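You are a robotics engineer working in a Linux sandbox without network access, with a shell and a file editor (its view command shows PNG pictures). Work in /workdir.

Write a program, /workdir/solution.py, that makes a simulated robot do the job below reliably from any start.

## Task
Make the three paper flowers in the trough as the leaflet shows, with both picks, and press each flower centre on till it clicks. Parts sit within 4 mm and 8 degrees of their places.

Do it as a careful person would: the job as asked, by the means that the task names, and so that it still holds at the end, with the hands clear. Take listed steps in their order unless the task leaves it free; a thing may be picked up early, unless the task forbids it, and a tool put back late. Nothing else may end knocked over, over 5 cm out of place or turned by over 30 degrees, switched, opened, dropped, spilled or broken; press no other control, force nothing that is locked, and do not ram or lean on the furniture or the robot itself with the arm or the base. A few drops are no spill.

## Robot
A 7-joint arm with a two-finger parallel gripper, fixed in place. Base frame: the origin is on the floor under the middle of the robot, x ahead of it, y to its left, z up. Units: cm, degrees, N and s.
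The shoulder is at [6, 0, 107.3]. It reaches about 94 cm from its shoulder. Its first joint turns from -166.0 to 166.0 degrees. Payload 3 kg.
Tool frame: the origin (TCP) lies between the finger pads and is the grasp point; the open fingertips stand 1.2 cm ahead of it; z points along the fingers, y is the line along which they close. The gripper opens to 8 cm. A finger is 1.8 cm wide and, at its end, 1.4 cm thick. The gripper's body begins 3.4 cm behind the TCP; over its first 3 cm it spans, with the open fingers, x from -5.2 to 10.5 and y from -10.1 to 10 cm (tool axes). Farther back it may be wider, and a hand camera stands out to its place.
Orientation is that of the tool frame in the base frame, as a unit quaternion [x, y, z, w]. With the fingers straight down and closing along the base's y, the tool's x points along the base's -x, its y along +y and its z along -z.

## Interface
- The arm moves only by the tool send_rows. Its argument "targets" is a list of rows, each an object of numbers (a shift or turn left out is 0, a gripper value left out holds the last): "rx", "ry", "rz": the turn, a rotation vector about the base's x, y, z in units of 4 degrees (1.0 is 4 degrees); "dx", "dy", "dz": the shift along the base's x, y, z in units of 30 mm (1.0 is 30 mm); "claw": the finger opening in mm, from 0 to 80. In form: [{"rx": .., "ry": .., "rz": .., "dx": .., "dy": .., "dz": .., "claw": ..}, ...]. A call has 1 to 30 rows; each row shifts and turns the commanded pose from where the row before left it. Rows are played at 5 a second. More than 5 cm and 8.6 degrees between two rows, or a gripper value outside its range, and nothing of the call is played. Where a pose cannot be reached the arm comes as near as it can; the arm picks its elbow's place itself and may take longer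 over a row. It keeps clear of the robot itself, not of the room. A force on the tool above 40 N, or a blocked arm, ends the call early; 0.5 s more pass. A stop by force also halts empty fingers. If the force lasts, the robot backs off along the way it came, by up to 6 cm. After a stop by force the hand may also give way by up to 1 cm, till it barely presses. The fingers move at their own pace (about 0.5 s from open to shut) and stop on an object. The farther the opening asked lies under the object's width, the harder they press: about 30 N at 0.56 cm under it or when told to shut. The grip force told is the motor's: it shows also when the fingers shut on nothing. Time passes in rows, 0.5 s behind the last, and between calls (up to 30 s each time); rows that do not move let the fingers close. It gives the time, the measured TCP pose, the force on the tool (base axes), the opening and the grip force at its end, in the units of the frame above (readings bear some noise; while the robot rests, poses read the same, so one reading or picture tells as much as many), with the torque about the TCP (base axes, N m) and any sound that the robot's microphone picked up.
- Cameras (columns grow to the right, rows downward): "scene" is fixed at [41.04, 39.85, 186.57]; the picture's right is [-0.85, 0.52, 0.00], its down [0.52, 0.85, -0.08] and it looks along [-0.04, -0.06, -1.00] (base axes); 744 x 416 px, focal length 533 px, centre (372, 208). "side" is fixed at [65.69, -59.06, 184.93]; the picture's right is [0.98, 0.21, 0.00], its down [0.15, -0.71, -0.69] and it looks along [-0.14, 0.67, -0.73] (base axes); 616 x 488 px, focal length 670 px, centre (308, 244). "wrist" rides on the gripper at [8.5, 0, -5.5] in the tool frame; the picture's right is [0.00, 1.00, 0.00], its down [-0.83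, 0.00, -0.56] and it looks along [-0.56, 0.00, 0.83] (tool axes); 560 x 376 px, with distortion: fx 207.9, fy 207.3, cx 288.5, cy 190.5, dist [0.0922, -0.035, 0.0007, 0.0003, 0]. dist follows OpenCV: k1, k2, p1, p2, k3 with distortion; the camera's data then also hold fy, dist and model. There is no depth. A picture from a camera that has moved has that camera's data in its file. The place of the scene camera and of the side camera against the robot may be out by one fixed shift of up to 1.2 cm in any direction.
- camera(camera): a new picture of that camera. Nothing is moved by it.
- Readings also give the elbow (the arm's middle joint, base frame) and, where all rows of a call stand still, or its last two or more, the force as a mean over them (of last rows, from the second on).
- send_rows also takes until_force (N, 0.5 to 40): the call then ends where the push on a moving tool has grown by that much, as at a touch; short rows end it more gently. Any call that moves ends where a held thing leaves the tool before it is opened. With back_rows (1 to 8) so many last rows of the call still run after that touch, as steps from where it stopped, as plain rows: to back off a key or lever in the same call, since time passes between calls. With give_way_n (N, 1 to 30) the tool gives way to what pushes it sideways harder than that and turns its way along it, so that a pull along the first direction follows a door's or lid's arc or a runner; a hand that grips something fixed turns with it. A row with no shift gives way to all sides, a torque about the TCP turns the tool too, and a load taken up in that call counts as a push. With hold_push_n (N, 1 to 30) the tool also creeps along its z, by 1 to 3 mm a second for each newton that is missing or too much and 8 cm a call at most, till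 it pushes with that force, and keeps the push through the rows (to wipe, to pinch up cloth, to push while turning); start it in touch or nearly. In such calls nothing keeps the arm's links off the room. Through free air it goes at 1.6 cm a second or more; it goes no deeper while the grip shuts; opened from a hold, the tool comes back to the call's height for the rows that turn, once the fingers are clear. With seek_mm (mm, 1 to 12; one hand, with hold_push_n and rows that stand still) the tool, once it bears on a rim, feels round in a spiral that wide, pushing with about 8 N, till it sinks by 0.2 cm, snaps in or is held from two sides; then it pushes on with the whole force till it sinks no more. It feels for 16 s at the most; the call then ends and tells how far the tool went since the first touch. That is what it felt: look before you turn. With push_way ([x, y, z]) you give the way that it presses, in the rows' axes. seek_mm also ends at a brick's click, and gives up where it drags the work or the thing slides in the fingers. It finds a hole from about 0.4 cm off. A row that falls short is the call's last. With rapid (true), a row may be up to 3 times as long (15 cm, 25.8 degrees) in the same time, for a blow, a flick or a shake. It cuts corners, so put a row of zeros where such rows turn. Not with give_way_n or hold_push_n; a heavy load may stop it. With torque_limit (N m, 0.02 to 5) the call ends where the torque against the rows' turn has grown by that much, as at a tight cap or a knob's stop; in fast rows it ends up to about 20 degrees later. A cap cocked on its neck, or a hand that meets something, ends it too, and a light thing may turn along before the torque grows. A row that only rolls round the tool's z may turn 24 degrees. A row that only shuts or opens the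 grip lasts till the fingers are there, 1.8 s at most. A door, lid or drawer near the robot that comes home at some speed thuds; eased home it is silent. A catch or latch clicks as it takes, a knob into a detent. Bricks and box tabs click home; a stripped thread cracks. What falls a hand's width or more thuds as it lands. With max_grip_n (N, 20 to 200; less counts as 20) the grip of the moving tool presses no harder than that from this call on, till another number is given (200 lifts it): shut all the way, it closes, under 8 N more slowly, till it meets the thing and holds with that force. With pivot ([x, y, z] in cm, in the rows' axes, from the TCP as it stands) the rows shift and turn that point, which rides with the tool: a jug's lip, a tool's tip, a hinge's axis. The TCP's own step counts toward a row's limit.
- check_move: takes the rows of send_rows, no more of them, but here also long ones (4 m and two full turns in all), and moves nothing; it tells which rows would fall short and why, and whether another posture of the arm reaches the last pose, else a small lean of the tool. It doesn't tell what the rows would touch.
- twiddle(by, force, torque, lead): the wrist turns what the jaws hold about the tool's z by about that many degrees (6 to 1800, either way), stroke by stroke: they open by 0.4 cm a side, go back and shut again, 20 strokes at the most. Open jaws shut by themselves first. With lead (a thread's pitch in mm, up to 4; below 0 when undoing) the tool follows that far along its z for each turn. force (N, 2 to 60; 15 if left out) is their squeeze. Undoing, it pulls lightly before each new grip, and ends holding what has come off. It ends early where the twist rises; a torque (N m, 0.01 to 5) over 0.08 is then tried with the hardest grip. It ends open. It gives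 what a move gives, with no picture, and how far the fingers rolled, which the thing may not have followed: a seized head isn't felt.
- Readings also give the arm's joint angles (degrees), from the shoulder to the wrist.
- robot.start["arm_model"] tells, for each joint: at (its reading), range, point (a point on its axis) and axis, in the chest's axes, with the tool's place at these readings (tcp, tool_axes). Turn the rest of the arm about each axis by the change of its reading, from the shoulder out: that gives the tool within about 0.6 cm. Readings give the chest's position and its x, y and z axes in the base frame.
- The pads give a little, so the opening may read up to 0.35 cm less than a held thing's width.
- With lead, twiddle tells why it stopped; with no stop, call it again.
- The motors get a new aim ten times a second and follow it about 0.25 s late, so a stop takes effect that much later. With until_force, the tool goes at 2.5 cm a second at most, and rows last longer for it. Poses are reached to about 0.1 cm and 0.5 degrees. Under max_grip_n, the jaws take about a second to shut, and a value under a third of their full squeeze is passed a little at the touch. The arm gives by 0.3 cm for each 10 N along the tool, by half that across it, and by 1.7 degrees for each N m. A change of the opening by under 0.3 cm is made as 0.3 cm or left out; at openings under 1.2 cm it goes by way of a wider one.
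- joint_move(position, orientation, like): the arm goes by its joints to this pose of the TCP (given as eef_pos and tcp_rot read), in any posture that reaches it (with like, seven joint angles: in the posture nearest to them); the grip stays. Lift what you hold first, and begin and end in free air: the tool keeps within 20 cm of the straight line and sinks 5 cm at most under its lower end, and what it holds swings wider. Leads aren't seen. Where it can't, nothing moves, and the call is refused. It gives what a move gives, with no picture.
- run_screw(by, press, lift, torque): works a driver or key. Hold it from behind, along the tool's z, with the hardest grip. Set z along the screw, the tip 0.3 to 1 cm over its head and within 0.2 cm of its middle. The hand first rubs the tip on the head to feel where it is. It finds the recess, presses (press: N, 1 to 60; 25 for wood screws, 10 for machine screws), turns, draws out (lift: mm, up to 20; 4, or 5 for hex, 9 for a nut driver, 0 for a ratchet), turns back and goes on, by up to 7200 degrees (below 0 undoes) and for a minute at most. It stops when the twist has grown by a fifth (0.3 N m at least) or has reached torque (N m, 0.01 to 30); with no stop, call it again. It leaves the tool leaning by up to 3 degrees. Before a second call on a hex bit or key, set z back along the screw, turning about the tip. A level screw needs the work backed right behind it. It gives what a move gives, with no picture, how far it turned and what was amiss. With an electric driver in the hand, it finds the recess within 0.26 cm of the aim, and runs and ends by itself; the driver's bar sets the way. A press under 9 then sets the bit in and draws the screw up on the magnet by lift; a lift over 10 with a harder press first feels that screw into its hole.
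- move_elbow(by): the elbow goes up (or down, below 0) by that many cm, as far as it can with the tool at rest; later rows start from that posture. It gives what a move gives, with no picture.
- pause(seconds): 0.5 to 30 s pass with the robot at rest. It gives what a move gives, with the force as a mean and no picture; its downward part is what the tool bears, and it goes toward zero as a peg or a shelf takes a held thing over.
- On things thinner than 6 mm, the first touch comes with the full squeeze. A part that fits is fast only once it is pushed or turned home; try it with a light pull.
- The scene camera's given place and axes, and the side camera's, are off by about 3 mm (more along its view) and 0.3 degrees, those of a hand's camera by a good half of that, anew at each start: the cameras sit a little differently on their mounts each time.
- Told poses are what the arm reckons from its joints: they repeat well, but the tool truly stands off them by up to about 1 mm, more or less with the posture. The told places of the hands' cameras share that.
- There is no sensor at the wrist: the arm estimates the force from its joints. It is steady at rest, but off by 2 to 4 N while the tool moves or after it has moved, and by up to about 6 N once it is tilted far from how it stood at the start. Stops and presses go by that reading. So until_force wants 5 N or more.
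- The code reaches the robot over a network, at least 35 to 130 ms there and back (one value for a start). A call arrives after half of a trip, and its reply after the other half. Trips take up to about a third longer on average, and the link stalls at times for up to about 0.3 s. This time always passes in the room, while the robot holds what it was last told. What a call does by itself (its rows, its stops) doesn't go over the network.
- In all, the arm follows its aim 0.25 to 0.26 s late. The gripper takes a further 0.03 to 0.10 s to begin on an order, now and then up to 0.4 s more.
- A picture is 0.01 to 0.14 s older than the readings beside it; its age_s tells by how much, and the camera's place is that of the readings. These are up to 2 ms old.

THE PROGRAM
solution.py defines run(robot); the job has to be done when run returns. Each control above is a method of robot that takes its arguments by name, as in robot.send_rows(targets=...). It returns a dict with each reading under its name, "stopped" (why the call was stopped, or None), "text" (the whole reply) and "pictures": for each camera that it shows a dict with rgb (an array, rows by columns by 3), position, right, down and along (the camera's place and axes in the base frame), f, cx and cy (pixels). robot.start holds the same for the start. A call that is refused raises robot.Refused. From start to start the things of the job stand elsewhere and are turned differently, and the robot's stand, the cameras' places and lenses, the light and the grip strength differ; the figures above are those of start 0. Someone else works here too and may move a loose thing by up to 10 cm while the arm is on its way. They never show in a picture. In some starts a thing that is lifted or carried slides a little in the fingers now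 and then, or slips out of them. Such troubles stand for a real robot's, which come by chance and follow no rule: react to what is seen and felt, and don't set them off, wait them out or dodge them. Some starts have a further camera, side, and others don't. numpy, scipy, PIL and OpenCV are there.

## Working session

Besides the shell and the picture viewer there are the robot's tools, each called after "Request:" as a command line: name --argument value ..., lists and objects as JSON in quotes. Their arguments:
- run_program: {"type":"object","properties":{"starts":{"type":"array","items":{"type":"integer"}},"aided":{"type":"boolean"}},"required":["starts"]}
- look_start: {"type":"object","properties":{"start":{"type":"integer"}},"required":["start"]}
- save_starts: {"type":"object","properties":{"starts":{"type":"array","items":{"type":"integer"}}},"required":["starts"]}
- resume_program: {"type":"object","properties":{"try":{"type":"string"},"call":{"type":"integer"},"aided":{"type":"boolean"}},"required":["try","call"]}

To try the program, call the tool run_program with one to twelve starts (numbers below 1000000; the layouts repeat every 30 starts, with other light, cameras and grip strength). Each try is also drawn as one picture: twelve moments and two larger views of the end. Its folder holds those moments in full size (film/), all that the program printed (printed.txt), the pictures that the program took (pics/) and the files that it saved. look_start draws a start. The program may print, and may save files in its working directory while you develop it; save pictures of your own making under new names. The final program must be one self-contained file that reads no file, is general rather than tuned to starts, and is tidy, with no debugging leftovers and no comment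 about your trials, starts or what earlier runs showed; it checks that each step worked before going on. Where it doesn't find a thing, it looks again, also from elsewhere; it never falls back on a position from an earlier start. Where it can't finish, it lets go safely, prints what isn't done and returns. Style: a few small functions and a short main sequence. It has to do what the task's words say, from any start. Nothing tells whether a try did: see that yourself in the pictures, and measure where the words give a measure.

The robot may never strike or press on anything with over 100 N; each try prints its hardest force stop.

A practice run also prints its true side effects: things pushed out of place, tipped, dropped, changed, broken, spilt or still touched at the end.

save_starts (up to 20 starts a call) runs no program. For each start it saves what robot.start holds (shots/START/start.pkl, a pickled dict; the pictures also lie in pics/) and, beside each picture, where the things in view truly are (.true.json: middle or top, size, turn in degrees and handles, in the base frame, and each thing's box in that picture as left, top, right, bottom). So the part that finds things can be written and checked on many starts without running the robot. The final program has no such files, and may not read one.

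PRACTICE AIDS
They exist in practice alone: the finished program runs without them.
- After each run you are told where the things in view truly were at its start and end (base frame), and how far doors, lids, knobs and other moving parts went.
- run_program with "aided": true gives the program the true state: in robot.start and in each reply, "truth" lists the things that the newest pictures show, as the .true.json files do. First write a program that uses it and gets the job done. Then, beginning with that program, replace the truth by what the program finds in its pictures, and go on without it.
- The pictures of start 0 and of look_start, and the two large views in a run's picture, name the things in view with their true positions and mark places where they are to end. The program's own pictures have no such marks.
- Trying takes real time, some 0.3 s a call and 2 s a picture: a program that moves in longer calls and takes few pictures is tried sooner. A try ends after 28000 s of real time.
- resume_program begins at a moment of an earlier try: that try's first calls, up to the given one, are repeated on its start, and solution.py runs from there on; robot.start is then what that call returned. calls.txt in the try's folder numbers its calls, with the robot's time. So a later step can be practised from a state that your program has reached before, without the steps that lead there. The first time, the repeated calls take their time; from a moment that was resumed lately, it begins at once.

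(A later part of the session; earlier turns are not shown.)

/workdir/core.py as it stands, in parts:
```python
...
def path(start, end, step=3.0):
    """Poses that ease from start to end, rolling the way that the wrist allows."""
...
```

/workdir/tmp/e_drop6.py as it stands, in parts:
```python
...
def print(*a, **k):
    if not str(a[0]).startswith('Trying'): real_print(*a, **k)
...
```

Request:
run_program --starts '[232,233,234,235,236,237,238,239,240,241,242,277]' --aided false

```text
start 232: the program ran to its end; ended at 1250 s after 1143 calls; force stops 0; side effects: none; picture: runs/082_start232/film.png
truly, at the start (base frame, cm): flower trough middle [47.6, 36.0, 77.4], turned 57.0 degrees; short stem middle [67.0, 26.5, 79.9], turned -42.0 degrees; leaf pair middle [18.9, 49.5, 76.7], turned -57.0 degrees; large petal ring middle [25.9, 67.7, 76.9], turned -47.0 degrees; small petal ring middle [25.1, 55.3, 76.8], turned -47.0 degrees; long stem middle [71.8, 22.2, 81.4], turned -42.0 degrees; leaf pair middle [13.1, 55.7, 76.7], turned -42.0 degrees; large petal ring middle [20.1, 73.9, 76.9], turned -47.0 degrees; small petal ring middle [19.3, 61.5, 76.8], turned -47.0 degrees; medium stem middle [62.1, 30.8, 80.6], turned -42.0 degrees; leaf pair middle [7.3, 61.9, 76.7], turned -27.0 degrees; large petal ring middle [31.7, 61.4, 76.9], turned -47.0 degrees; small petal ring middle [13.5, 67.7, 76.8], turned -47.0 degrees; heart pick middle [63.5, 17.5, 78.3], turned -42.0 degrees; butterfly pick middle [58.0, 22.5, 78.3], turned -42.0 degrees; flower centre middle [67.2, 12.2, 76.3], turned -132.0 degrees
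truly, at the end (base frame, cm): flower trough middle [47.6, 36.0, 77.4], turned 57.0 degrees; short stem middle [43.1, 30.0, 81.5], turned -14.0 degrees; leaf pair middle [43.1, 30.0, 81.5], turned -104.0 degrees; large petal ring middle [43.1, 30.0, 83.9], turned -62.0 degrees; small petal ring middle [43.1, 30.0, 84.7], turned -62.0 degrees; leaf pair middle [47.1, 36.3, 81.5], turned -102.0 degrees; large petal ring middle [47.1, 36.3, 86.9], turned -123.0 degrees; small petal ring middle [47.1, 36.4, 87.7], turned -77.0 degrees; medium stem middle [51.2, 42.6, 82.2], turned -16.0 degrees; leaf pair middle [51.2, 42.6, 81.5], turned -101.0 degrees; large petal ring middle [51.2, 42.6, 85.4], turned -86.0 degrees; small petal ring middle [51.2, 42.6, 86.2], turned -82.0 degrees; heart pick middle [47.3, 31.8, 79.9], turned 57.0 degrees; butterfly pick middle [51.4, 38.1, 79.9], turned 57.0 degrees; flower centre middle [43.1, 30.0, 85.9], turned -160.0 degrees; flower centre middle [47.1, 36.3, 88.9], turned 6.0 degrees
Trying again: the dark green stem is not in the hand
Trying again: the purple ring is not in the hand

start 233: the program ran to its end; ended at 973 s after 720 calls; force stops 0; side effects: none; picture: runs/082_start233/film.png
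truly, at the start (base frame, cm): flower trough middle [55.7, 35.9, 77.4], turned 149.0 degrees; short stem middle [82.4, 20.0, 79.9], turned -43.0 degrees; leaf pair middle [30.8, 45.4, 76.7], turned -52.0 degrees; large petal ring middle [36.2, 64.1, 76.9], turned -42.0 degrees; small petal ring middle [36.5, 51.7, 76.8], turned -42.0 degrees; long stem middle [87.2, 15.6, 81.4], turned -43.0 degrees; leaf pair middle [24.5, 51.1, 76.7], turned -37.0 degrees; large petal ring middle [29.8, 69.8, 76.9], turned -42.0 degrees; small petal ring middle [30.2, 57.4, 76.8], turned -42.0 degrees; medium stem middle [77.7, 24.4, 80.6], turned -43.0 degrees; leaf pair middle [18.1, 56.7, 76.7], turned -22.0 degrees; large petal ring middle [42.6, 58.3, 76.9], turned -42.0 degrees; small petal ring middle [23.9, 63.0, 76.8], turned -42.0 degrees; heart pick middle [78.9, 11.0, 78.3], turned -43.0 degrees; butterfly pick middle [73.4, 16.0, 78.3], turned -43.0 degrees; flower centre middle [74.1, 9.0, 76.3], turned 23.0 degrees
truly, at the end (base frame, cm): flower trough middle [55.7, 35.9, 77.4], turned 149.0 degrees; short stem middle [61.9, 31.5, 81.5], turned 37.0 degrees; leaf pair middle [55.4, 35.4, 81.5], turned 169.0 degrees; large petal ring middle [61.9, 31.5, 83.9], turned -31.0 degrees; small petal ring middle [61.9, 31.5, 84.7], turned -31.0 degrees; long stem middle [55.4, 35.4, 83.0], turned -1.0 degrees; leaf pair middle [61.8, 31.5, 81.5], turned -11.0 degrees; large petal ring middle [55.4, 35.4, 86.9], turned -67.0 degrees; small petal ring middle [55.4, 35.4, 87.7], turned -75.0 degrees; medium stem middle [48.9, 39.2, 82.2], turned -1.0 degrees; leaf pair middle [48.9, 39.2, 81.5], turned 170.0 degrees; large petal ring middle [49.0, 39.2, 85.4], turned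 5.0 degrees; small petal ring middle [49.0, 39.2, 86.2], turned -66.0 degrees; heart pick middle [59.9, 35.7, 79.9], turned -32.0 degrees; butterfly pick middle [53.5, 39.5, 79.9], turned -30.0 degrees; flower centre middle [61.9, 31.5, 85.9], turned 84.0 degrees

start 234: the program ran to its end; ended at 1012 s after 1121 calls; force stops 0; side effects: none; picture: runs/082_start234/film.png
truly, at the start (base frame, cm): flower trough middle [60.8, 48.8, 77.4], turned -74.0 degrees; short stem middle [83.5, 31.4, 79.9], turned -42.0 degrees; leaf pair middle [37.6, 53.0, 76.7], turned -50.0 degrees; large petal ring middle [42.4, 71.9, 76.9], turned -40.0 degrees; small petal ring middle [43.1, 59.5, 76.8], turned -40.0 degrees; long stem middle [88.3, 27.0, 81.4], turned -42.0 degrees; leaf pair middle [31.1, 58.5, 76.7], turned -35.0 degrees; large petal ring middle [35.9, 77.4, 76.9], turned -40.0 degrees; small petal ring middle [36.6, 65.0, 76.8], turned -40.0 degrees; medium stem middle [78.7, 35.8, 80.6], turned -42.0 degrees; leaf pair middle [24.6, 64.0, 76.7], turned -20.0 degrees; large petal ring middle [48.9, 66.3, 76.9], turned -40.0 degrees; small petal ring middle [30.1, 70.5, 76.8], turned -40.0 degrees; heart pick middle [80.0, 22.4, 78.3], turned -42.0 degrees; butterfly pick middle [74.5, 27.4, 78.3], turned -42.0 degrees; flower centre middle [65.7, 17.2, 76.3], turned -179.0 degrees
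truly, at the end (base frame, cm): flower trough middle [60.8, 48.8, 77.4], turned -74.0 degrees; short stem middle [59.3, 56.2, 81.5], turned 15.0 degrees; leaf pair middle [59.3, 56.2, 81.5], turned -54.0 degrees; large petal ring middle [59.3, 56.1, 83.9], turned -14.0 degrees; small petal ring middle [59.3, 56.1, 84.7], turned -74.0 degrees; long stem middle [61.4, 49.0, 83.0], turned 16.0 degrees; leaf pair middle [61.4, 49.0, 81.5], turned -52.0 degrees; large petal ring middle [61.4, 49.0, 86.9], turned -38.0 degrees; small petal ring middle [61.4, 49.0, 87.7], turned -75.0 degrees; medium stem middle [63.5, 41.8, 82.2], turned 1.0 degrees; leaf pair middle [63.5, 41.8, 81.5], turned -51.0 degrees; large petal ring middle [63.6, 41.8, 85.4], turned -1.0 degrees; small petal ring middle [63.6, 41.7, 86.2], turned -73.0 degrees; heart pick middle [57.8, 51.9, 79.9], turned -74.0 degrees; butterfly pick middle [59.9, 44.6, 79.9], turned -74.0 degrees; flower centre middle [59.3, 56.2, 85.9], turned -148.0 degrees
Trying again: the cream centre is no longer where it was

start 235: the program ran to its end; ended at 915 s after 904 calls; force stops 0; side effects: none; picture: runs/082_start235/film.png
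truly, at the start (base frame, cm): flower trough middle [60.5, 45.6, 77.4], turned 63.0 degrees; short stem middle [83.4, 28.5, 79.9], turned -46.0 degrees; leaf pair middle [39.8, 50.4, 76.7], turned -57.0 degrees; large petal ring middle [46.7, 68.6, 76.9], turned -47.0 degrees; small petal ring middle [46.0, 56.2, 76.8], turned -47.0 degrees; long stem middle [88.0, 23.9, 81.4], turned -46.0 degrees; leaf pair middle [34.0, 56.6, 76.7], turned -42.0 degrees; large petal ring middle [40.9, 74.8, 76.9], turned -47.0 degrees; small petal ring middle [40.2, 62.4, 76.8], turned -47.0 degrees; medium stem middle [78.9, 33.2, 80.6], turned -46.0 degrees; leaf pair middle [28.2, 62.7, 76.7], turned -27.0 degrees; large petal ring middle [52.6, 62.3, 76.9], turned -47.0 degrees; small petal ring middle [34.4, 68.5, 76.8], turned -47.0 degrees; heart pick middle [79.4, 19.7, 78.3], turned -46.0 degrees; butterfly pick middle [74.2, 25.1, 78.3], turned -46.0 degrees; flower centre middle [82.4, 15.2, 76.3], turned 178.0 degrees
truly, at the end (base frame, cm): flower trough middle [60.5, 45.6, 77.4], turned 63.0 degrees; short stem middle [56.6, 39.1, 81.5], turned -31.0 degrees; leaf pair middle [60.0, 45.9, 81.5], turned -97.0 degrees; large petal ring middle [56.6, 39.1, 83.9], turned -118.0 degrees; small petal ring middle [56.6, 39.1, 84.7], turned -57.0 degrees; long stem middle [60.0, 45.8, 83.0], turned 16.0 degrees; leaf pair middle [56.6, 39.1, 81.5], turned -96.0 degrees; large petal ring middle [60.0, 45.8, 86.9], turned -44.0 degrees; small petal ring middle [60.0, 45.9, 87.7], turned -71.0 degrees; medium stem middle [63.4, 52.5, 82.2], turned -13.0 degrees; leaf pair middle [63.4, 52.5, 81.5], turned -96.0 degrees; large petal ring middle [63.4, 52.4, 85.4],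 turned -81.0 degrees; small petal ring middle [63.3, 52.5, 86.2], turned -153.0 degrees; heart pick middle [60.6, 41.3, 79.9], turned 63.0 degrees; butterfly pick middle [64.0, 48.0, 79.9], turned 63.0 degrees; flower centre middle [56.6, 39.1, 85.9], turned 120.0 degrees

start 236: the program ran to its end; ended at 974 s after 820 calls; force stops 0; side effects: none; picture: runs/082_start236/film.png
truly, at the start (base frame, cm): flower trough middle [59.1, 41.0, 77.4], turned -151.0 degrees; short stem middle [81.3, 27.7, 79.9], turned -47.0 degrees; leaf pair middle [33.3, 47.1, 76.7], turned -58.0 degrees; large petal ring middle [40.6, 65.1, 76.9], turned -48.0 degrees; small petal ring middle [39.6, 52.8, 76.8], turned -48.0 degrees; long stem middle [85.7, 22.9, 81.4], turned -47.0 degrees; leaf pair middle [27.6, 53.4, 76.7], turned -43.0 degrees; large petal ring middle [35.0, 71.4, 76.9], turned -48.0 degrees; small petal ring middle [33.9, 59.1, 76.8], turned -48.0 degrees; medium stem middle [76.9, 32.5, 80.6], turned -47.0 degrees; leaf pair middle [21.9, 59.8, 76.7], turned -28.0 degrees; large petal ring middle [46.4, 58.7, 76.9], turned -48.0 degrees; small petal ring middle [28.3, 65.4, 76.8], turned -48.0 degrees; heart pick middle [77.1, 19.0, 78.3], turned -47.0 degrees; butterfly pick middle [72.0, 24.5, 78.3], turned -47.0 degrees; flower centre middle [76.6, 10.6, 76.3], turned -112.0 degrees
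truly, at the end (base frame, cm): flower trough middle [59.1, 41.0, 77.4], turned -151.0 degrees; short stem middle [65.9, 44.1, 81.5], turned -51.0 degrees; leaf pair middle [65.9, 44.1, 81.5], turned -128.0 degrees; large petal ring middle [65.9, 44.2, 83.9], turned -149.0 degrees; small petal ring middle [65.9, 44.2, 84.7], turned -90.0 degrees; long stem middle [59.4, 40.4, 83.0], turned -2.0 degrees; leaf pair middle [59.4, 40.4, 81.5], turned -129.0 degrees; large petal ring middle [59.4, 40.5, 86.9], turned -77.0 degrees; small petal ring middle [59.4, 40.5, 87.7], turned -59.0 degrees; medium stem middle [52.8, 36.7, 82.2], turned -15.0 degrees; leaf pair middle [52.9, 36.7, 81.5], turned -129.0 degrees; large petal ring middle [52.8, 36.7, 85.4], turned -150.0 degrees; small petal ring middle [52.9, 36.7, 86.2], turned -78.0 degrees; heart pick middle [61.4, 44.5, 79.9], turned 30.0 degrees; butterfly pick middle [54.8, 40.8, 79.9], turned 30.0 degrees; flower centre middle [65.9, 44.1, 85.9], turned -82.0 degrees

start 237: the program ran to its end; ended at 963 s after 744 calls; force stops 0; side effects: none; picture: runs/082_start237/film.png
truly, at the start (base frame, cm): flower trough middle [52.9, 36.3, 77.4], turned 6.0 degrees; short stem middle [81.0, 21.8, 79.9], turned -43.0 degrees; leaf pair middle [31.8, 43.1, 76.7], turned -53.0 degrees; large petal ring middle [37.5, 61.6, 76.9], turned -43.0 degrees; small petal ring middle [37.6, 49.3, 76.8], turned -43.0 degrees; long stem middle [85.7, 17.3, 81.4], turned -43.0 degrees; leaf pair middle [25.6, 48.9, 76.7], turned -38.0 degrees; large petal ring middle [31.3, 67.4, 76.9], turned -43.0 degrees; small petal ring middle [31.4, 55.1, 76.8], turned -43.0 degrees; medium stem middle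 [76.3, 26.2, 80.6], turned -43.0 degrees; leaf pair middle [19.4, 54.7, 76.7], turned -23.0 degrees; large petal ring middle [43.8, 55.8, 76.9], turned -43.0 degrees; small petal ring middle [25.3, 60.8, 76.8], turned -43.0 degrees; heart pick middle [77.4, 12.8, 78.3], turned -43.0 degrees; butterfly pick middle [71.9, 18.0, 78.3], turned -43.0 degrees; flower centre middle [65.9, 6.4, 76.3], turned -88.0 degrees
truly, at the end (base frame, cm): flower trough middle [52.9, 36.3, 77.4], turned 6.0 degrees; short stem middle [45.4, 36.1, 81.5], turned 36.0 degrees; leaf pair middle [45.4, 36.1, 81.5], turned -153.0 degrees; large petal ring middle [45.4, 36.0, 83.9], turned 6.0 degrees; small petal ring middle [45.5, 36.1, 84.7], turned -174.0 degrees; long stem middle [52.9, 36.9, 83.0], turned -13.0 degrees; leaf pair middle [52.8, 36.9, 81.5], turned -153.0 degrees; large petal ring middle [52.9, 36.9, 86.9], turned -136.0 degrees; small petal ring middle [52.9, 36.9, 87.7], turned -37.0 degrees; medium stem middle [60.3, 37.8, 82.2], turned -59.0 degrees; leaf pair middle [60.3, 37.7, 81.5], turned -153.0 degrees; large petal ring middle [60.3, 37.7, 85.4], turned -136.0 degrees; small petal ring middle [60.4, 37.7, 86.2], turned -64.0 degrees; heart pick middle [49.4, 33.9, 79.9], turned 6.0 degrees; butterfly pick middle [56.9, 34.7, 79.9], turned 6.0 degrees; flower centre middle [45.4, 36.1, 85.9], turned -34.0 degrees

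start 238: the program ran to its end; ended at 997 s after 776 calls; force stops 0; side effects: none; picture: runs/082_start238/film.png
truly, at the start (base frame, cm): flower trough middle [56.7, 24.7, 77.4], turned 52.0 degrees; short stem middle [81.6, 13.0, 79.9], turned -49.0 degrees; leaf pair middle [36.1, 33.0, 76.7], turned -55.0 degrees; large petal ring middle [42.3, 51.4, 76.9], turned -45.0 degrees; small petal ring middle [42.1, 39.0, 76.8], turned -45.0 degrees; long stem middle [85.9, 8.1, 81.4], turned -49.0 degrees; leaf pair middle [30.0, 38.9, 76.7], turned -40.0 degrees; large petal ring middle [36.2, 57.4, 76.9], turned -45.0 degrees; small petal ring middle [36.0, 45.0, 76.8], turned -45.0 degrees; medium stem middle [77.3, 17.9, 80.6], turned -49.0 degrees; leaf pair middle [24.0, 44.9, 76.7], turned -25.0 degrees; large petal ring middle [48.4, 45.4, 76.9], turned -45.0 degrees; small petal ring middle [30.0, 50.9, 76.8], turned -45.0 degrees; heart pick middle [77.2, 4.4, 78.3], turned -49.0 degrees; butterfly pick middle [72.2, 10.0, 78.3], turned -49.0 degrees; flower centre middle [86.6, 2.4, 76.3], turned -65.0 degrees
truly, at the end (base frame, cm): flower trough middle [56.7, 24.7, 77.4], turned 52.0 degrees; short stem middle [51.5, 19.3, 81.5], turned -52.0 degrees; leaf pair middle [51.5, 19.2, 81.5], turned -107.0 degrees; large petal ring middle [51.6, 19.3, 83.9], turned -129.0 degrees; small petal ring middle [51.6, 19.3, 84.7], turned -68.0 degrees; long stem middle [56.2, 25.1, 83.0], turned -9.0 degrees; leaf pair middle [56.2, 25.1, 81.5], turned -109.0 degrees; large petal ring middle [56.2, 25.1, 86.9], turned -92.0 degrees; small petal ring middle [56.2, 25.1, 87.7], turned -83.0 degrees; medium stem middle [60.9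, 31.0, 82.2], turned -27.0 degrees; leaf pair middle [60.8, 31.0, 81.5], turned -109.0 degrees; large petal ring middle [60.9, 30.9, 85.4], turned -90.0 degrees; small petal ring middle [60.9, 30.9, 86.2], turned -90.0 degrees; heart pick middle [55.9, 20.6, 79.9], turned 52.0 degrees; butterfly pick middle [60.6, 26.4, 79.9], turned 52.0 degrees; flower centre middle [51.5, 19.3, 85.9], turned -43.0 degrees

start 239: the program ran to its end; ended at 973 s after 830 calls; force stops 0; side effects: none; picture: runs/082_start239/film.png
truly, at the start (base frame, cm): flower trough middle [64.3, 34.2, 77.4], turned -177.0 degrees; short stem middle [89.7, 20.1, 79.9], turned -46.0 degrees; leaf pair middle [41.7, 41.3, 76.7], turned -59.0 degrees; large petal ring middle [49.4, 59.1, 76.9], turned -49.0 degrees; small petal ring middle [48.1, 46.8, 76.8], turned -49.0 degrees; long stem middle [94.2, 15.5, 81.4], turned -46.0 degrees; leaf pair middle [36.2, 47.7, 76.7], turned -44.0 degrees; large petal ring middle [43.9, 65.6, 76.9], turned -49.0 degrees; small petal ring middle [42.6, 53.3, 76.8], turned -49.0 degrees; medium stem middle [85.3, 24.8, 80.6], turned -46.0 degrees; leaf pair middle [30.6, 54.2, 76.7], turned -29.0 degrees; large petal ring middle [55.0, 52.6, 76.9], turned -49.0 degrees; small petal ring middle [37.1, 59.7, 76.8], turned -49.0 degrees; heart pick middle [85.7, 11.4, 78.3], turned -46.0 degrees; butterfly pick middle [80.5, 16.8, 78.3], turned -46.0 degrees; flower centre middle [77.9, 11.2, 76.3], turned 66.0 degrees
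truly, at the end (base frame, cm): flower trough middle [64.3, 34.2, 77.4], turned -177.0 degrees; short stem middle [71.8, 34.0, 81.5], turned 51.0 degrees; leaf pair middle [71.8, 34.0, 81.5], turned -156.0 degrees; large petal ring middle [71.8, 34.0, 83.9], turned -117.0 degrees; small petal ring middle [71.8, 34.0, 84.7], turned -116.0 degrees; long stem middle [64.3, 33.6, 83.0], turned 0.0 degrees; leaf pair middle [64.3, 33.6, 81.5], turned -158.0 degrees; large petal ring middle [64.3, 33.7, 86.9], turned -105.0 degrees; small petal ring middle [64.4, 33.6, 87.7], turned -42.0 degrees; medium stem middle [56.8, 33.3, 82.2], turned -44.0 degrees; leaf pair middle [56.8, 33.3, 81.5], turned -157.0 degrees; large petal ring middle [56.7, 33.3, 85.4], turned -177.0 degrees; small petal ring middle [56.8, 33.3, 86.2], turned -105.0 degrees; heart pick middle [67.9, 36.4, 79.9], turned 3.0 degrees; butterfly pick middle [60.4, 36.0, 79.9], turned 3.0 degrees; flower centre middle [71.8, 34.0, 85.9], turned 65.0 degrees

start 240: the program ran to its end; ended at 1035 s after 867 calls; force stops 0; side effects: none; picture: runs/082_start240/film.png
truly, at the start (base frame, cm): flower trough middle [50.8, 32.3, 77.4], turned -110.0 degrees; short stem middle [77.1, 15.6, 79.9], turned -45.0 degrees; leaf pair middle [26.1, 41.4, 76.7], turned -56.0 degrees; large petal ring middle [32.8, 59.7, 76.9], turned -46.0 degrees; small petal ring middle [32.2, 47.3, 76.8], turned -46.0 degrees; long stem middle [81.7, 11.0, 81.4], turned -45.0 degrees; leaf pair middle [20.2, 47.5, 76.7], turned -41.0 degrees; large petal ring middle [26.9, 65.8, 76.9], turned -46.0 degrees; small petal ring middle [26.3, 53.4, 76.8], turned -46.0 degrees; medium stem middle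 [72.6, 20.2, 80.6], turned -45.0 degrees; leaf pair middle [14.3, 53.7, 76.7], turned -26.0 degrees; large petal ring middle [38.8, 53.5, 76.9], turned -46.0 degrees; small petal ring middle [20.5, 59.5, 76.8], turned -46.0 degrees; heart pick middle [73.3, 6.8, 78.3], turned -45.0 degrees; butterfly pick middle [68.0, 12.1, 78.3], turned -45.0 degrees; flower centre middle [59.8, 3.0, 76.3], turned 115.0 degrees
truly, at the end (base frame, cm): flower trough middle [50.8, 32.3, 77.4], turned -110.0 degrees; short stem middle [53.9, 39.1, 81.5], turned 6.0 degrees; leaf pair middle [51.4, 32.0, 81.5], turned -88.0 degrees; large petal ring middle [54.0, 39.1, 83.9], turned -110.0 degrees; small petal ring middle [53.9, 39.1, 84.7], turned -50.0 degrees; long stem middle [51.4, 32.1, 83.0], turned -20.0 degrees; leaf pair middle [48.8, 25.0, 81.5], turned -89.0 degrees; large petal ring middle [51.4, 32.1, 86.9], turned -110.0 degrees; small petal ring middle [51.5, 32.1, 87.7], turned -69.0 degrees; medium stem middle [48.8, 25.0, 82.2], turned -34.0 degrees; leaf pair middle [53.9, 39.1, 81.5], turned -90.0 degrees; large petal ring middle [48.8, 24.9, 85.4], turned -110.0 degrees; small petal ring middle [48.8, 25.0, 86.2], turned -110.0 degrees; heart pick middle [50.2, 36.4, 79.9], turned 70.0 degrees; butterfly pick middle [47.7, 29.4, 79.9], turned 69.0 degrees; flower centre middle [53.9, 39.1, 85.9], turned 155.0 degrees

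start 241: the program ran to its end; ended at 1018 s after 834 calls; force stops 0; side effects: none; picture: runs/082_start241/film.png
truly, at the start (base frame, cm): flower trough middle [48.9, 38.6, 77.4], turned -129.0 degrees; short stem middle [74.5, 27.7, 79.9], turned -41.0 degrees; leaf pair middle [25.1, 51.4, 76.7], turned -49.0 degrees; large petal ring middle [29.6, 70.3, 76.9], turned -39.0 degrees; small petal ring middle [30.5, 58.0, 76.8], turned -39.0 degrees; long stem middle [79.3, 23.4, 81.4], turned -41.0 degrees; leaf pair middle [18.6, 56.8, 76.7], turned -34.0 degrees; large petal ring middle [23.0, 75.7, 76.9], turned -39.0 degrees; small petal ring middle [23.9, 63.4, 76.8], turned -39.0 degrees; medium stem middle [69.6, 32.0, 80.6], turned -41.0 degrees; leaf pair middle [12.0, 62.1, 76.7], turned -19.0 degrees; large petal ring middle [36.3, 64.9, 76.9], turned -39.0 degrees; small petal ring middle [17.4, 68.7, 76.8], turned -39.0 degrees; heart pick middle [71.1, 18.7, 78.3], turned -41.0 degrees; butterfly pick middle [65.5, 23.6, 78.3], turned -41.0 degrees; flower centre middle [80.3, 14.2, 76.3], turned 88.0 degrees
truly, at the end (base frame, cm): flower trough middle [48.9, 38.6, 77.4], turned -129.0 degrees; short stem middle [54.1, 44.1, 81.5], turned -18.0 degrees; leaf pair middle [54.1, 44.1, 81.5], turned -107.0 degrees; large petal ring middle [54.1, 44.1, 83.9], turned -68.0 degrees; small petal ring middle [54.1, 44.1, 84.7], turned 52.0 degrees; long stem middle [49.3, 38.3, 83.0], turned -28.0 degrees; leaf pair middle [49.4, 38.3, 81.5], turned -109.0 degrees; large petal ring middle [49.4, 38.3, 86.9], turned -93.0 degrees; small petal ring middle [49.4, 38.3, 87.7], turned -38.0 degrees; medium stem middle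 [44.6, 32.4, 82.2], turned -40.0 degrees; leaf pair middle [44.6, 32.5, 81.5], turned -108.0 degrees; large petal ring middle [44.5, 32.4, 85.4], turned -130.0 degrees; small petal ring middle [44.6, 32.4, 86.2], turned -57.0 degrees; heart pick middle [49.7, 42.8, 79.9], turned 51.0 degrees; butterfly pick middle [45.0, 37.0, 79.9], turned 51.0 degrees; flower centre middle [54.1, 44.1, 85.9], turned 35.0 degrees
Trying again: the white ring did not go on

start 242: the program ran to its end; ended at 1513 s after 1280 calls; force stops 0; side effects: none; picture: runs/082_start242/film.png
truly, at the start (base frame, cm): flower trough middle [46.3, 40.2, 77.4], turned 167.0 degrees; short stem middle [73.3, 25.0, 79.9], turned -50.0 degrees; leaf pair middle [25.3, 50.4, 76.7], turned -51.0 degrees; large petal ring middle [30.5, 69.2, 76.9], turned -41.0 degrees; small petal ring middle [30.9, 56.8, 76.8], turned -41.0 degrees; long stem middle [77.5, 20.0, 81.4], turned -50.0 degrees; leaf pair middle [18.9, 56.0, 76.7], turned -36.0 degrees; large petal ring middle [24.1, 74.8, 76.9], turned -41.0 degrees; small petal ring middle [24.5, 62.4, 76.8], turned -41.0 degrees; medium stem middle [69.1, 30.0, 80.6], turned -50.0 degrees; leaf pair middle [12.5, 61.6, 76.7], turned -21.0 degrees; large petal ring middle [36.9, 63.5, 76.9], turned -41.0 degrees; small petal ring middle [18.2, 68.0, 76.8], turned -41.0 degrees; heart pick middle [68.7, 16.5, 78.3], turned -50.0 degrees; butterfly pick middle [63.9, 22.2, 78.3], turned -50.0 degrees; flower centre middle [75.1, 12.7, 76.3], turned 161.0 degrees
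truly, at the end (base frame, cm): flower trough middle [46.3, 40.2, 77.4], turned 167.0 degrees; short stem middle [53.4, 37.9, 81.5], turned -73.0 degrees; leaf pair middle [53.4, 38.0, 81.5], turned 5.0 degrees; large petal ring middle [53.4, 38.0, 83.9], turned -133.0 degrees; small petal ring middle [53.4, 38.0, 84.7], turned -13.0 degrees; long stem middle [46.1, 39.6, 83.0], turned -16.0 degrees; leaf pair middle [46.1, 39.6, 81.5], turned -173.0 degrees; large petal ring middle [46.1, 39.6, 86.9], turned -85.0 degrees; small petal ring middle [46.1, 39.6, 87.7], turned -58.0 degrees; medium stem middle [38.8, 41.3, 82.2], turned -13.0 degrees; leaf pair middle [38.8, 41.3, 81.5], turned -173.0 degrees; large petal ring middle [38.9, 41.4, 85.4], turned 23.0 degrees; small petal ring middle [38.9, 41.3, 86.2], turned -50.0 degrees; heart pick middle [50.4, 41.3, 79.9], turned -13.0 degrees; butterfly pick middle [43.1, 43.0, 79.9], turned -12.0 degrees; flower centre middle [53.4, 37.9, 85.9], turned 179.0 degrees
Trying again: the yellow ring is not in the hand

start 277: the program ran to its end; ended at 1003 s after 821 calls; force stops 0; side effects: none; picture: runs/082_start277/film.png
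truly, at the start (base frame, cm): flower trough middle [45.6, 47.0, 77.4], turned -130.0 degrees; short stem middle [68.5, 31.0, 79.9], turned -34.0 degrees; leaf pair middle [21.3, 56.7, 76.7], turned -55.0 degrees; large petal ring middle [27.7, 75.1, 76.9], turned -45.0 degrees; small petal ring middle [27.3, 62.8, 76.8], turned -45.0 degrees; long stem middle [73.9, 27.3, 81.4], turned -34.0 degrees; leaf pair middle [15.3, 62.7, 76.7], turned -40.0 degrees; large petal ring middle [21.6, 81.1, 76.9], turned -45.0 degrees; small petal ring middle [21.3, 68.8, 76.8], turned -45.0 degrees; medium stem middle [63.1, 34.6, 80.6], turned -34.0 degrees; leaf pair middle [9.3, 68.8, 76.7], turned -25.0 degrees; large petal ring middle [33.7, 69.1, 76.9], turned -45.0 degrees; small petal ring middle [15.3, 74.7, 76.8], turned -45.0 degrees; heart pick middle [66.4, 21.5, 78.3], turned -34.0 degrees; butterfly pick middle [60.1, 25.7, 78.3], turned -34.0 degrees; flower centre middle [71.4, 15.2, 76.3], turned -67.0 degrees
truly, at the end (base frame, cm): flower trough middle [45.6, 47.0, 77.4], turned -130.0 degrees; short stem middle [50.9, 52.3, 81.5], turned -11.0 degrees; leaf pair middle [50.9, 52.3, 81.5], turned -110.0 degrees; large petal ring middle [50.9, 52.2, 83.9], turned -131.0 degrees; small petal ring middle [50.9, 52.2, 84.7], turned -71.0 degrees; long stem middle [46.0, 46.6, 83.0], turned 5.0 degrees; leaf pair middle [46.0, 46.6, 81.5], turned -109.0 degrees; large petal ring middle [46.0, 46.6, 86.9], turned -23.0 degrees; small petal ring middle [46.0, 46.6, 87.7], turned -85.0 degrees; medium stem middle [41.1, 40.9, 82.2], turned -49.0 degrees; leaf pair middle [41.1, 40.9, 81.5], turned -111.0 degrees; large petal ring middle [41.1, 40.8, 85.4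], turned -131.0 degrees; small petal ring middle [41.2, 40.8, 86.2], turned -59.0 degrees; heart pick middle [46.5, 51.1, 79.9], turned 50.0 degrees; butterfly pick middle [41.6, 45.4, 79.9], turned 50.0 degrees; flower centre middle [50.9, 52.3, 85.9], turned -26.0 degrees
```

```bash
cd /workdir && md5sum solution.py && ls runs/082_start232 runs/082_start232/film && ls runs/082_start232/pics | tail -4 && cat runs/082_start*/printed.txt; for s in 232 233 234 235 236 237 238 239 240 241 242 277; do echo -n "$s: "; grep -ci "click\|snap" runs/082_start$s/calls.txt; done; tail -3 runs/082_start232/calls.txt | cut -c1-300
python3 - <<'EOF'
from PIL import Image, ImageDraw
import glob
S=[232,233,234,235,236,237,238,239,240,241,242,277]
o=Image.new('RGB',(4*420,3*330))
for k,s in enumerate(S):
    f=sorted(glob.glob(f'runs/082_start{s}/pics/*wrist*.*g'))
    if not f: print('none',s); continue
    im=Image.open(f[-1]).convert('RGB').crop((140,10,440,246)).resize((420,330),Image.LANCZOS)
    ImageDraw.Draw(im).text((4,4),str(s),fill=(255,0,0))
    o.paste(im,(420*(k%4),330*(k//4)))
o.save('tmp/ends.png')
EOF
```

```text
937ef9a8fffc450393d7334d941f0ff9  solution.py
runs/082_start232:
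calls.txt
film
film.png
pics
printed.txt
solution.py

runs/082_start232/film:
00_0s.png
01_35s.png
02_81s.png
03_116s.png
04_176s.png
05_288s.png
06_414s.png
07_630s.png
08_738s.png
09_862s.png
10_1065s.png
11_1250s.png
992_wrist.json
992_wrist.png
995_wrist.json
995_wrist.png
Trying again: the dark green stem is not in the hand
Trying again: the purple ring is not in the hand
Trying again: the cream centre is no longer where it was
Trying again: the white ring did not go on
Trying again: the yellow ring is not in the hand
232: 0
233: 0
234: 0
235: 0
236: 0
237: 0
238: 0
239: 0
240: 0
241: 0
242: 0
277: 0
1141 1248.1 s send_rows
1142 1248.2 s camera
1143 1249.5 s send_rows
```

```bash
cd /workdir && python3 - <<'EOF'
from PIL import Image, ImageDraw
import glob, re, os
S=[232,233,234,235,236,237,238,239,240,241,242,277]
o=Image.new('RGB',(4*420,3*330))
for k,s in enumerate(S):
    f=sorted(glob.glob(f'runs/082_start{s}/pics/*wrist.png'), key=lambda p:int(os.path.basename(p).split('_')[0]))
    im=Image.open(f[-1]).convert('RGB').crop((100,0,480,298)).resize((420,330),Image.LANCZOS)
    ImageDraw.Draw(im).text((4,4),str(s),fill=(255,0,0))
    o.paste(im,(420*(k%4),330*(k//4)))
o.save('tmp/ends.png')
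EOF
```

```text
(no output)
```

View /workdir/tmp/ends.png

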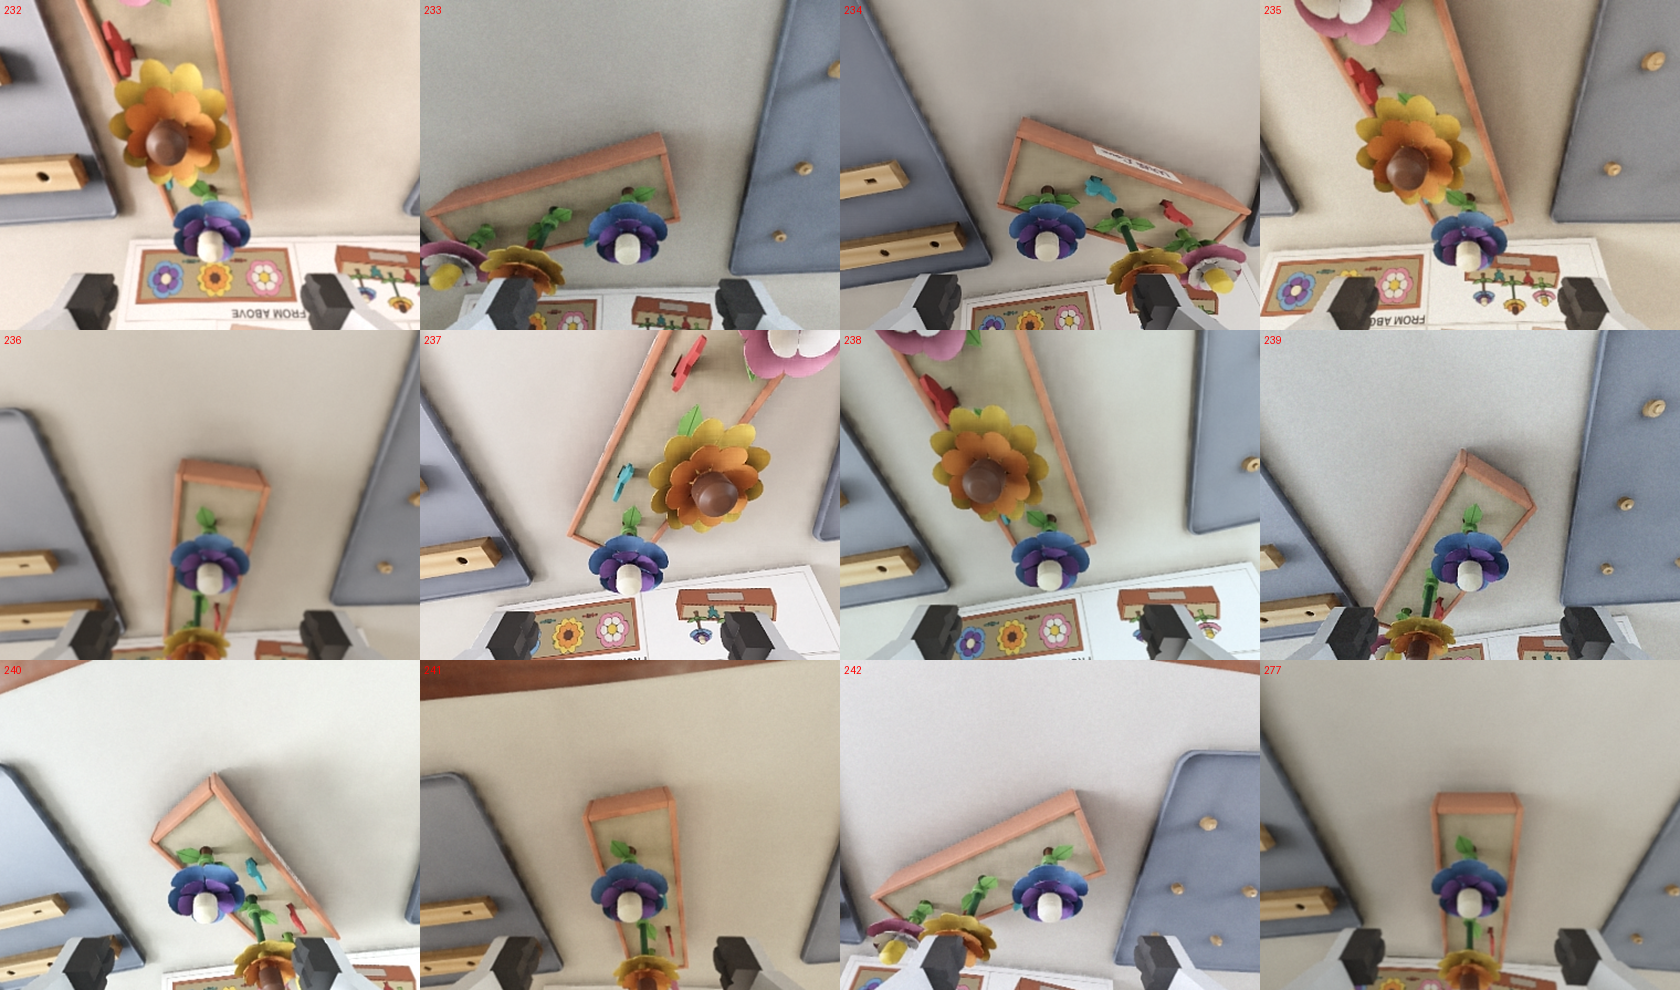

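```bash
cd /workdir && python3 - <<'EOF'
from PIL import Image, ImageDraw
S=[232,233,234,235,236,237,238,239,240,241,242,277]
o=Image.new('RGB',(4*450,3*330))
for k,s in enumerate(S):
    im=Image.open(f'runs/082_start{s}/film.png').convert('RGB').crop((740,600,1180,922)).resize((450,330),Image.LANCZOS)
    ImageDraw.Draw(im).text((4,4),str(s),fill=(255,0,0))
    o.paste(im,(450*(k%4),330*(k//4)))
o.save('tmp/ends2.png')

import numpy as np
# trough (x,y,yaw); short/long/medium: leaves, large, small (x,y,yaw); heart, butterfly
D={
232:((47.6,36.0,57),[(43.1,30.0,-104),(43.1,30.0,-62),(43.1,30.0,-62)],[(47.1,36.3,-102),(47.1,36.3,-123),(47.1,36.4,-77)],[(51.2,42.6,-101),(51.2,42.6,-86),(51.2,42.6,-82)],[(47.3,31.8,57),(51.4,38.1,57)]),
233:((55.7,35.9,149),[(61.8,31.5,-11),(61.9,31.5,-31),(61.9,31.5,-31)],[(55.4,35.4,169),(55.4,35.4,-67),(55.4,35.4,-75)],[(48.9,39.2,170),(49.0,39.2,5),(49.0,39.2,-66)],[(59.9,35.7,-32),(53.5,39.5,-30)]),
234:((60.8,48.8,-74),[(59.3,56.2,-54),(59.3,56.1,-14),(59.3,56.1,-74)],[(61.4,49.0,-52),(61.4,49.0,-38),(61.4,49.0,-75)],[(63.5,41.8,-51),(63.6,41.8,-1),(63.6,41.7,-73)],[(57.8,51.9,-74),(59.9,44.6,-74)]),
235:((60.5,45.6,63),[(56.6,39.1,-96),(56.6,39.1,-118),(56.6,39.1,-57)],[(60.0,45.9,-97),(60.0,45.8,-44),(60.0,45.9,-71)],[(63.4,52.5,-96),(63.4,52.4,-81),(63.3,52.5,-153)],[(60.6,41.3,63),(64.0,48.0,63)]),
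236:((59.1,41.0,-151),[(65.9,44.1,-128),(65.9,44.2,-149),(65.9,44.2,-90)],[(59.4,40.4,-129),(59.4,40.5,-77),(59.4,40.5,-59)],[(52.9,36.7,-129),(52.8,36.7,-150),(52.9,36.7,-78)],[(61.4,44.5,30),(54.8,40.8,30)]),
237:((52.9,36.3,6),[(45.4,36.1,-153),(45.4,36.0,6),(45.5,36.1,-174)],[(52.8,36.9,-153),(52.9,36.9,-136),(52.9,36.9,-37)],[(60.3,37.7,-153),(60.3,37.7,-136),(60.4,37.7,-64)],[(49.4,33.9,6),(56.9,34.7,6)]),
238:((56.7,24.7,52),[(51.5,19.2,-107),(51.6,19.3,-129),(51.6,19.3,-68)],[(56.2,25.1,-109),(56.2,25.1,-92),(56.2,25.1,-83)],[(60.8,31.0,-109),(60.9,30.9,-90),(60.9,30.9,-90)],[(55.9,20.6,52),(60.6,26.4,52)]),
239:((64.3,34.2,-177),[(71.8,34.0,-156),(71.8,34.0,-117),(71.8,34.0,-116)],[(64.3,33.6,-158),(64.3,33.7,-105),(64.4,33.6,-42)],[(56.8,33.3,-157),(56.7,33.3,-177),(56.8,33.3,-105)],[(67.9,36.4,3),(60.4,36.0,3)]),
240:((50.8,32.3,-110),[(53.9,39.1,-90),(54.0,39.1,-110),(53.9,39.1,-50)],[(51.4,32.0,-88),(51.4,32.1,-110),(51.5,32.1,-69)],[(48.8,25.0,-89),(48.8,24.9,-110),(48.8,25.0,-110)],[(50.2,36.4,70),(47.7,29.4,69)]),
241:((48.9,38.6,-129),[(54.1,44.1,-107),(54.1,44.1,-68),(54.1,44.1,52)],[(49.4,38.3,-109),(49.4,38.3,-93),(49.4,38.3,-38)],[(44.6,32.5,-108),(44.5,32.4,-130),(44.6,32.4,-57)],[(49.7,42.8,51),(45.0,37.0,51)]),
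242:((46.3,40.2,167),[(53.4,38.0,5),(53.4,38.0,-133),(53.4,38.0,-13)],[(46.1,39.6,-173),(46.1,39.6,-85),(46.1,39.6,-58)],[(38.8,41.3,-173),(38.9,41.4,23),(38.9,41.3,-50)],[(50.4,41.3,-13),(43.1,43.0,-12)]),
277:((45.6,47.0,-130),[(50.9,52.3,-110),(50.9,52.2,-131),(50.9,52.2,-71)],[(46.0,46.6,-109),(46.0,46.6,-23),(46.0,46.6,-85)],[(41.1,40.9,-111),(41.1,40.8,-131),(41.2,40.8,-59)],[(46.5,51.1,50),(41.6,45.4,50)])}
for s,(t,a,b,c,p) in D.items():
    th=np.radians(t[2]); R=np.array([[np.cos(th),-np.sin(th)],[np.sin(th),np.cos(th)]])
    goal=[((-7.5,.6),20,2),((-7.5,.6),0,6),((-7.5,.6),0,6),((0,.6),20,2),((0,.6),0,10),((0,.6),0,8),((7.5,.6),20,2),((7.5,.6),0,5),((7.5,.6),0,5),((-3.75,-2),0,2),((3.75,-2),0,2)]
    e=[];y=[]
    for (x,yy,yaw),(g,gy,n) in zip(a+b+c+p,goal):
        e.append(np.hypot(*(np.array([x,yy])-t[:2]-R@g))); k=360/n; y.append(abs((yaw-t[2]-gy+k/2)%k-k/2))
    print(s,'worst offset mm',round(10*max(e),1),'worst angle',max(y))
EOF
```

```text
232 worst offset mm 1.0 worst angle 5.0
233 worst offset mm 0.8 worst angle 1.0
234 worst offset mm 1.7 worst angle 3.0
235 worst offset mm 1.6 worst angle 1.0
236 worst offset mm 1.6 worst angle 3.0
237 worst offset mm 1.2 worst angle 2.0
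238 worst offset mm 1.4 worst angle 2.0
239 worst offset mm 1.7 worst angle 1.0
240 worst offset mm 1.5 worst angle 4.0
241 worst offset mm 1.5 worst angle 2.0
242 worst offset mm 1.1 worst angle 2.0
277 worst offset mm 1.6 worst angle 1.0
```

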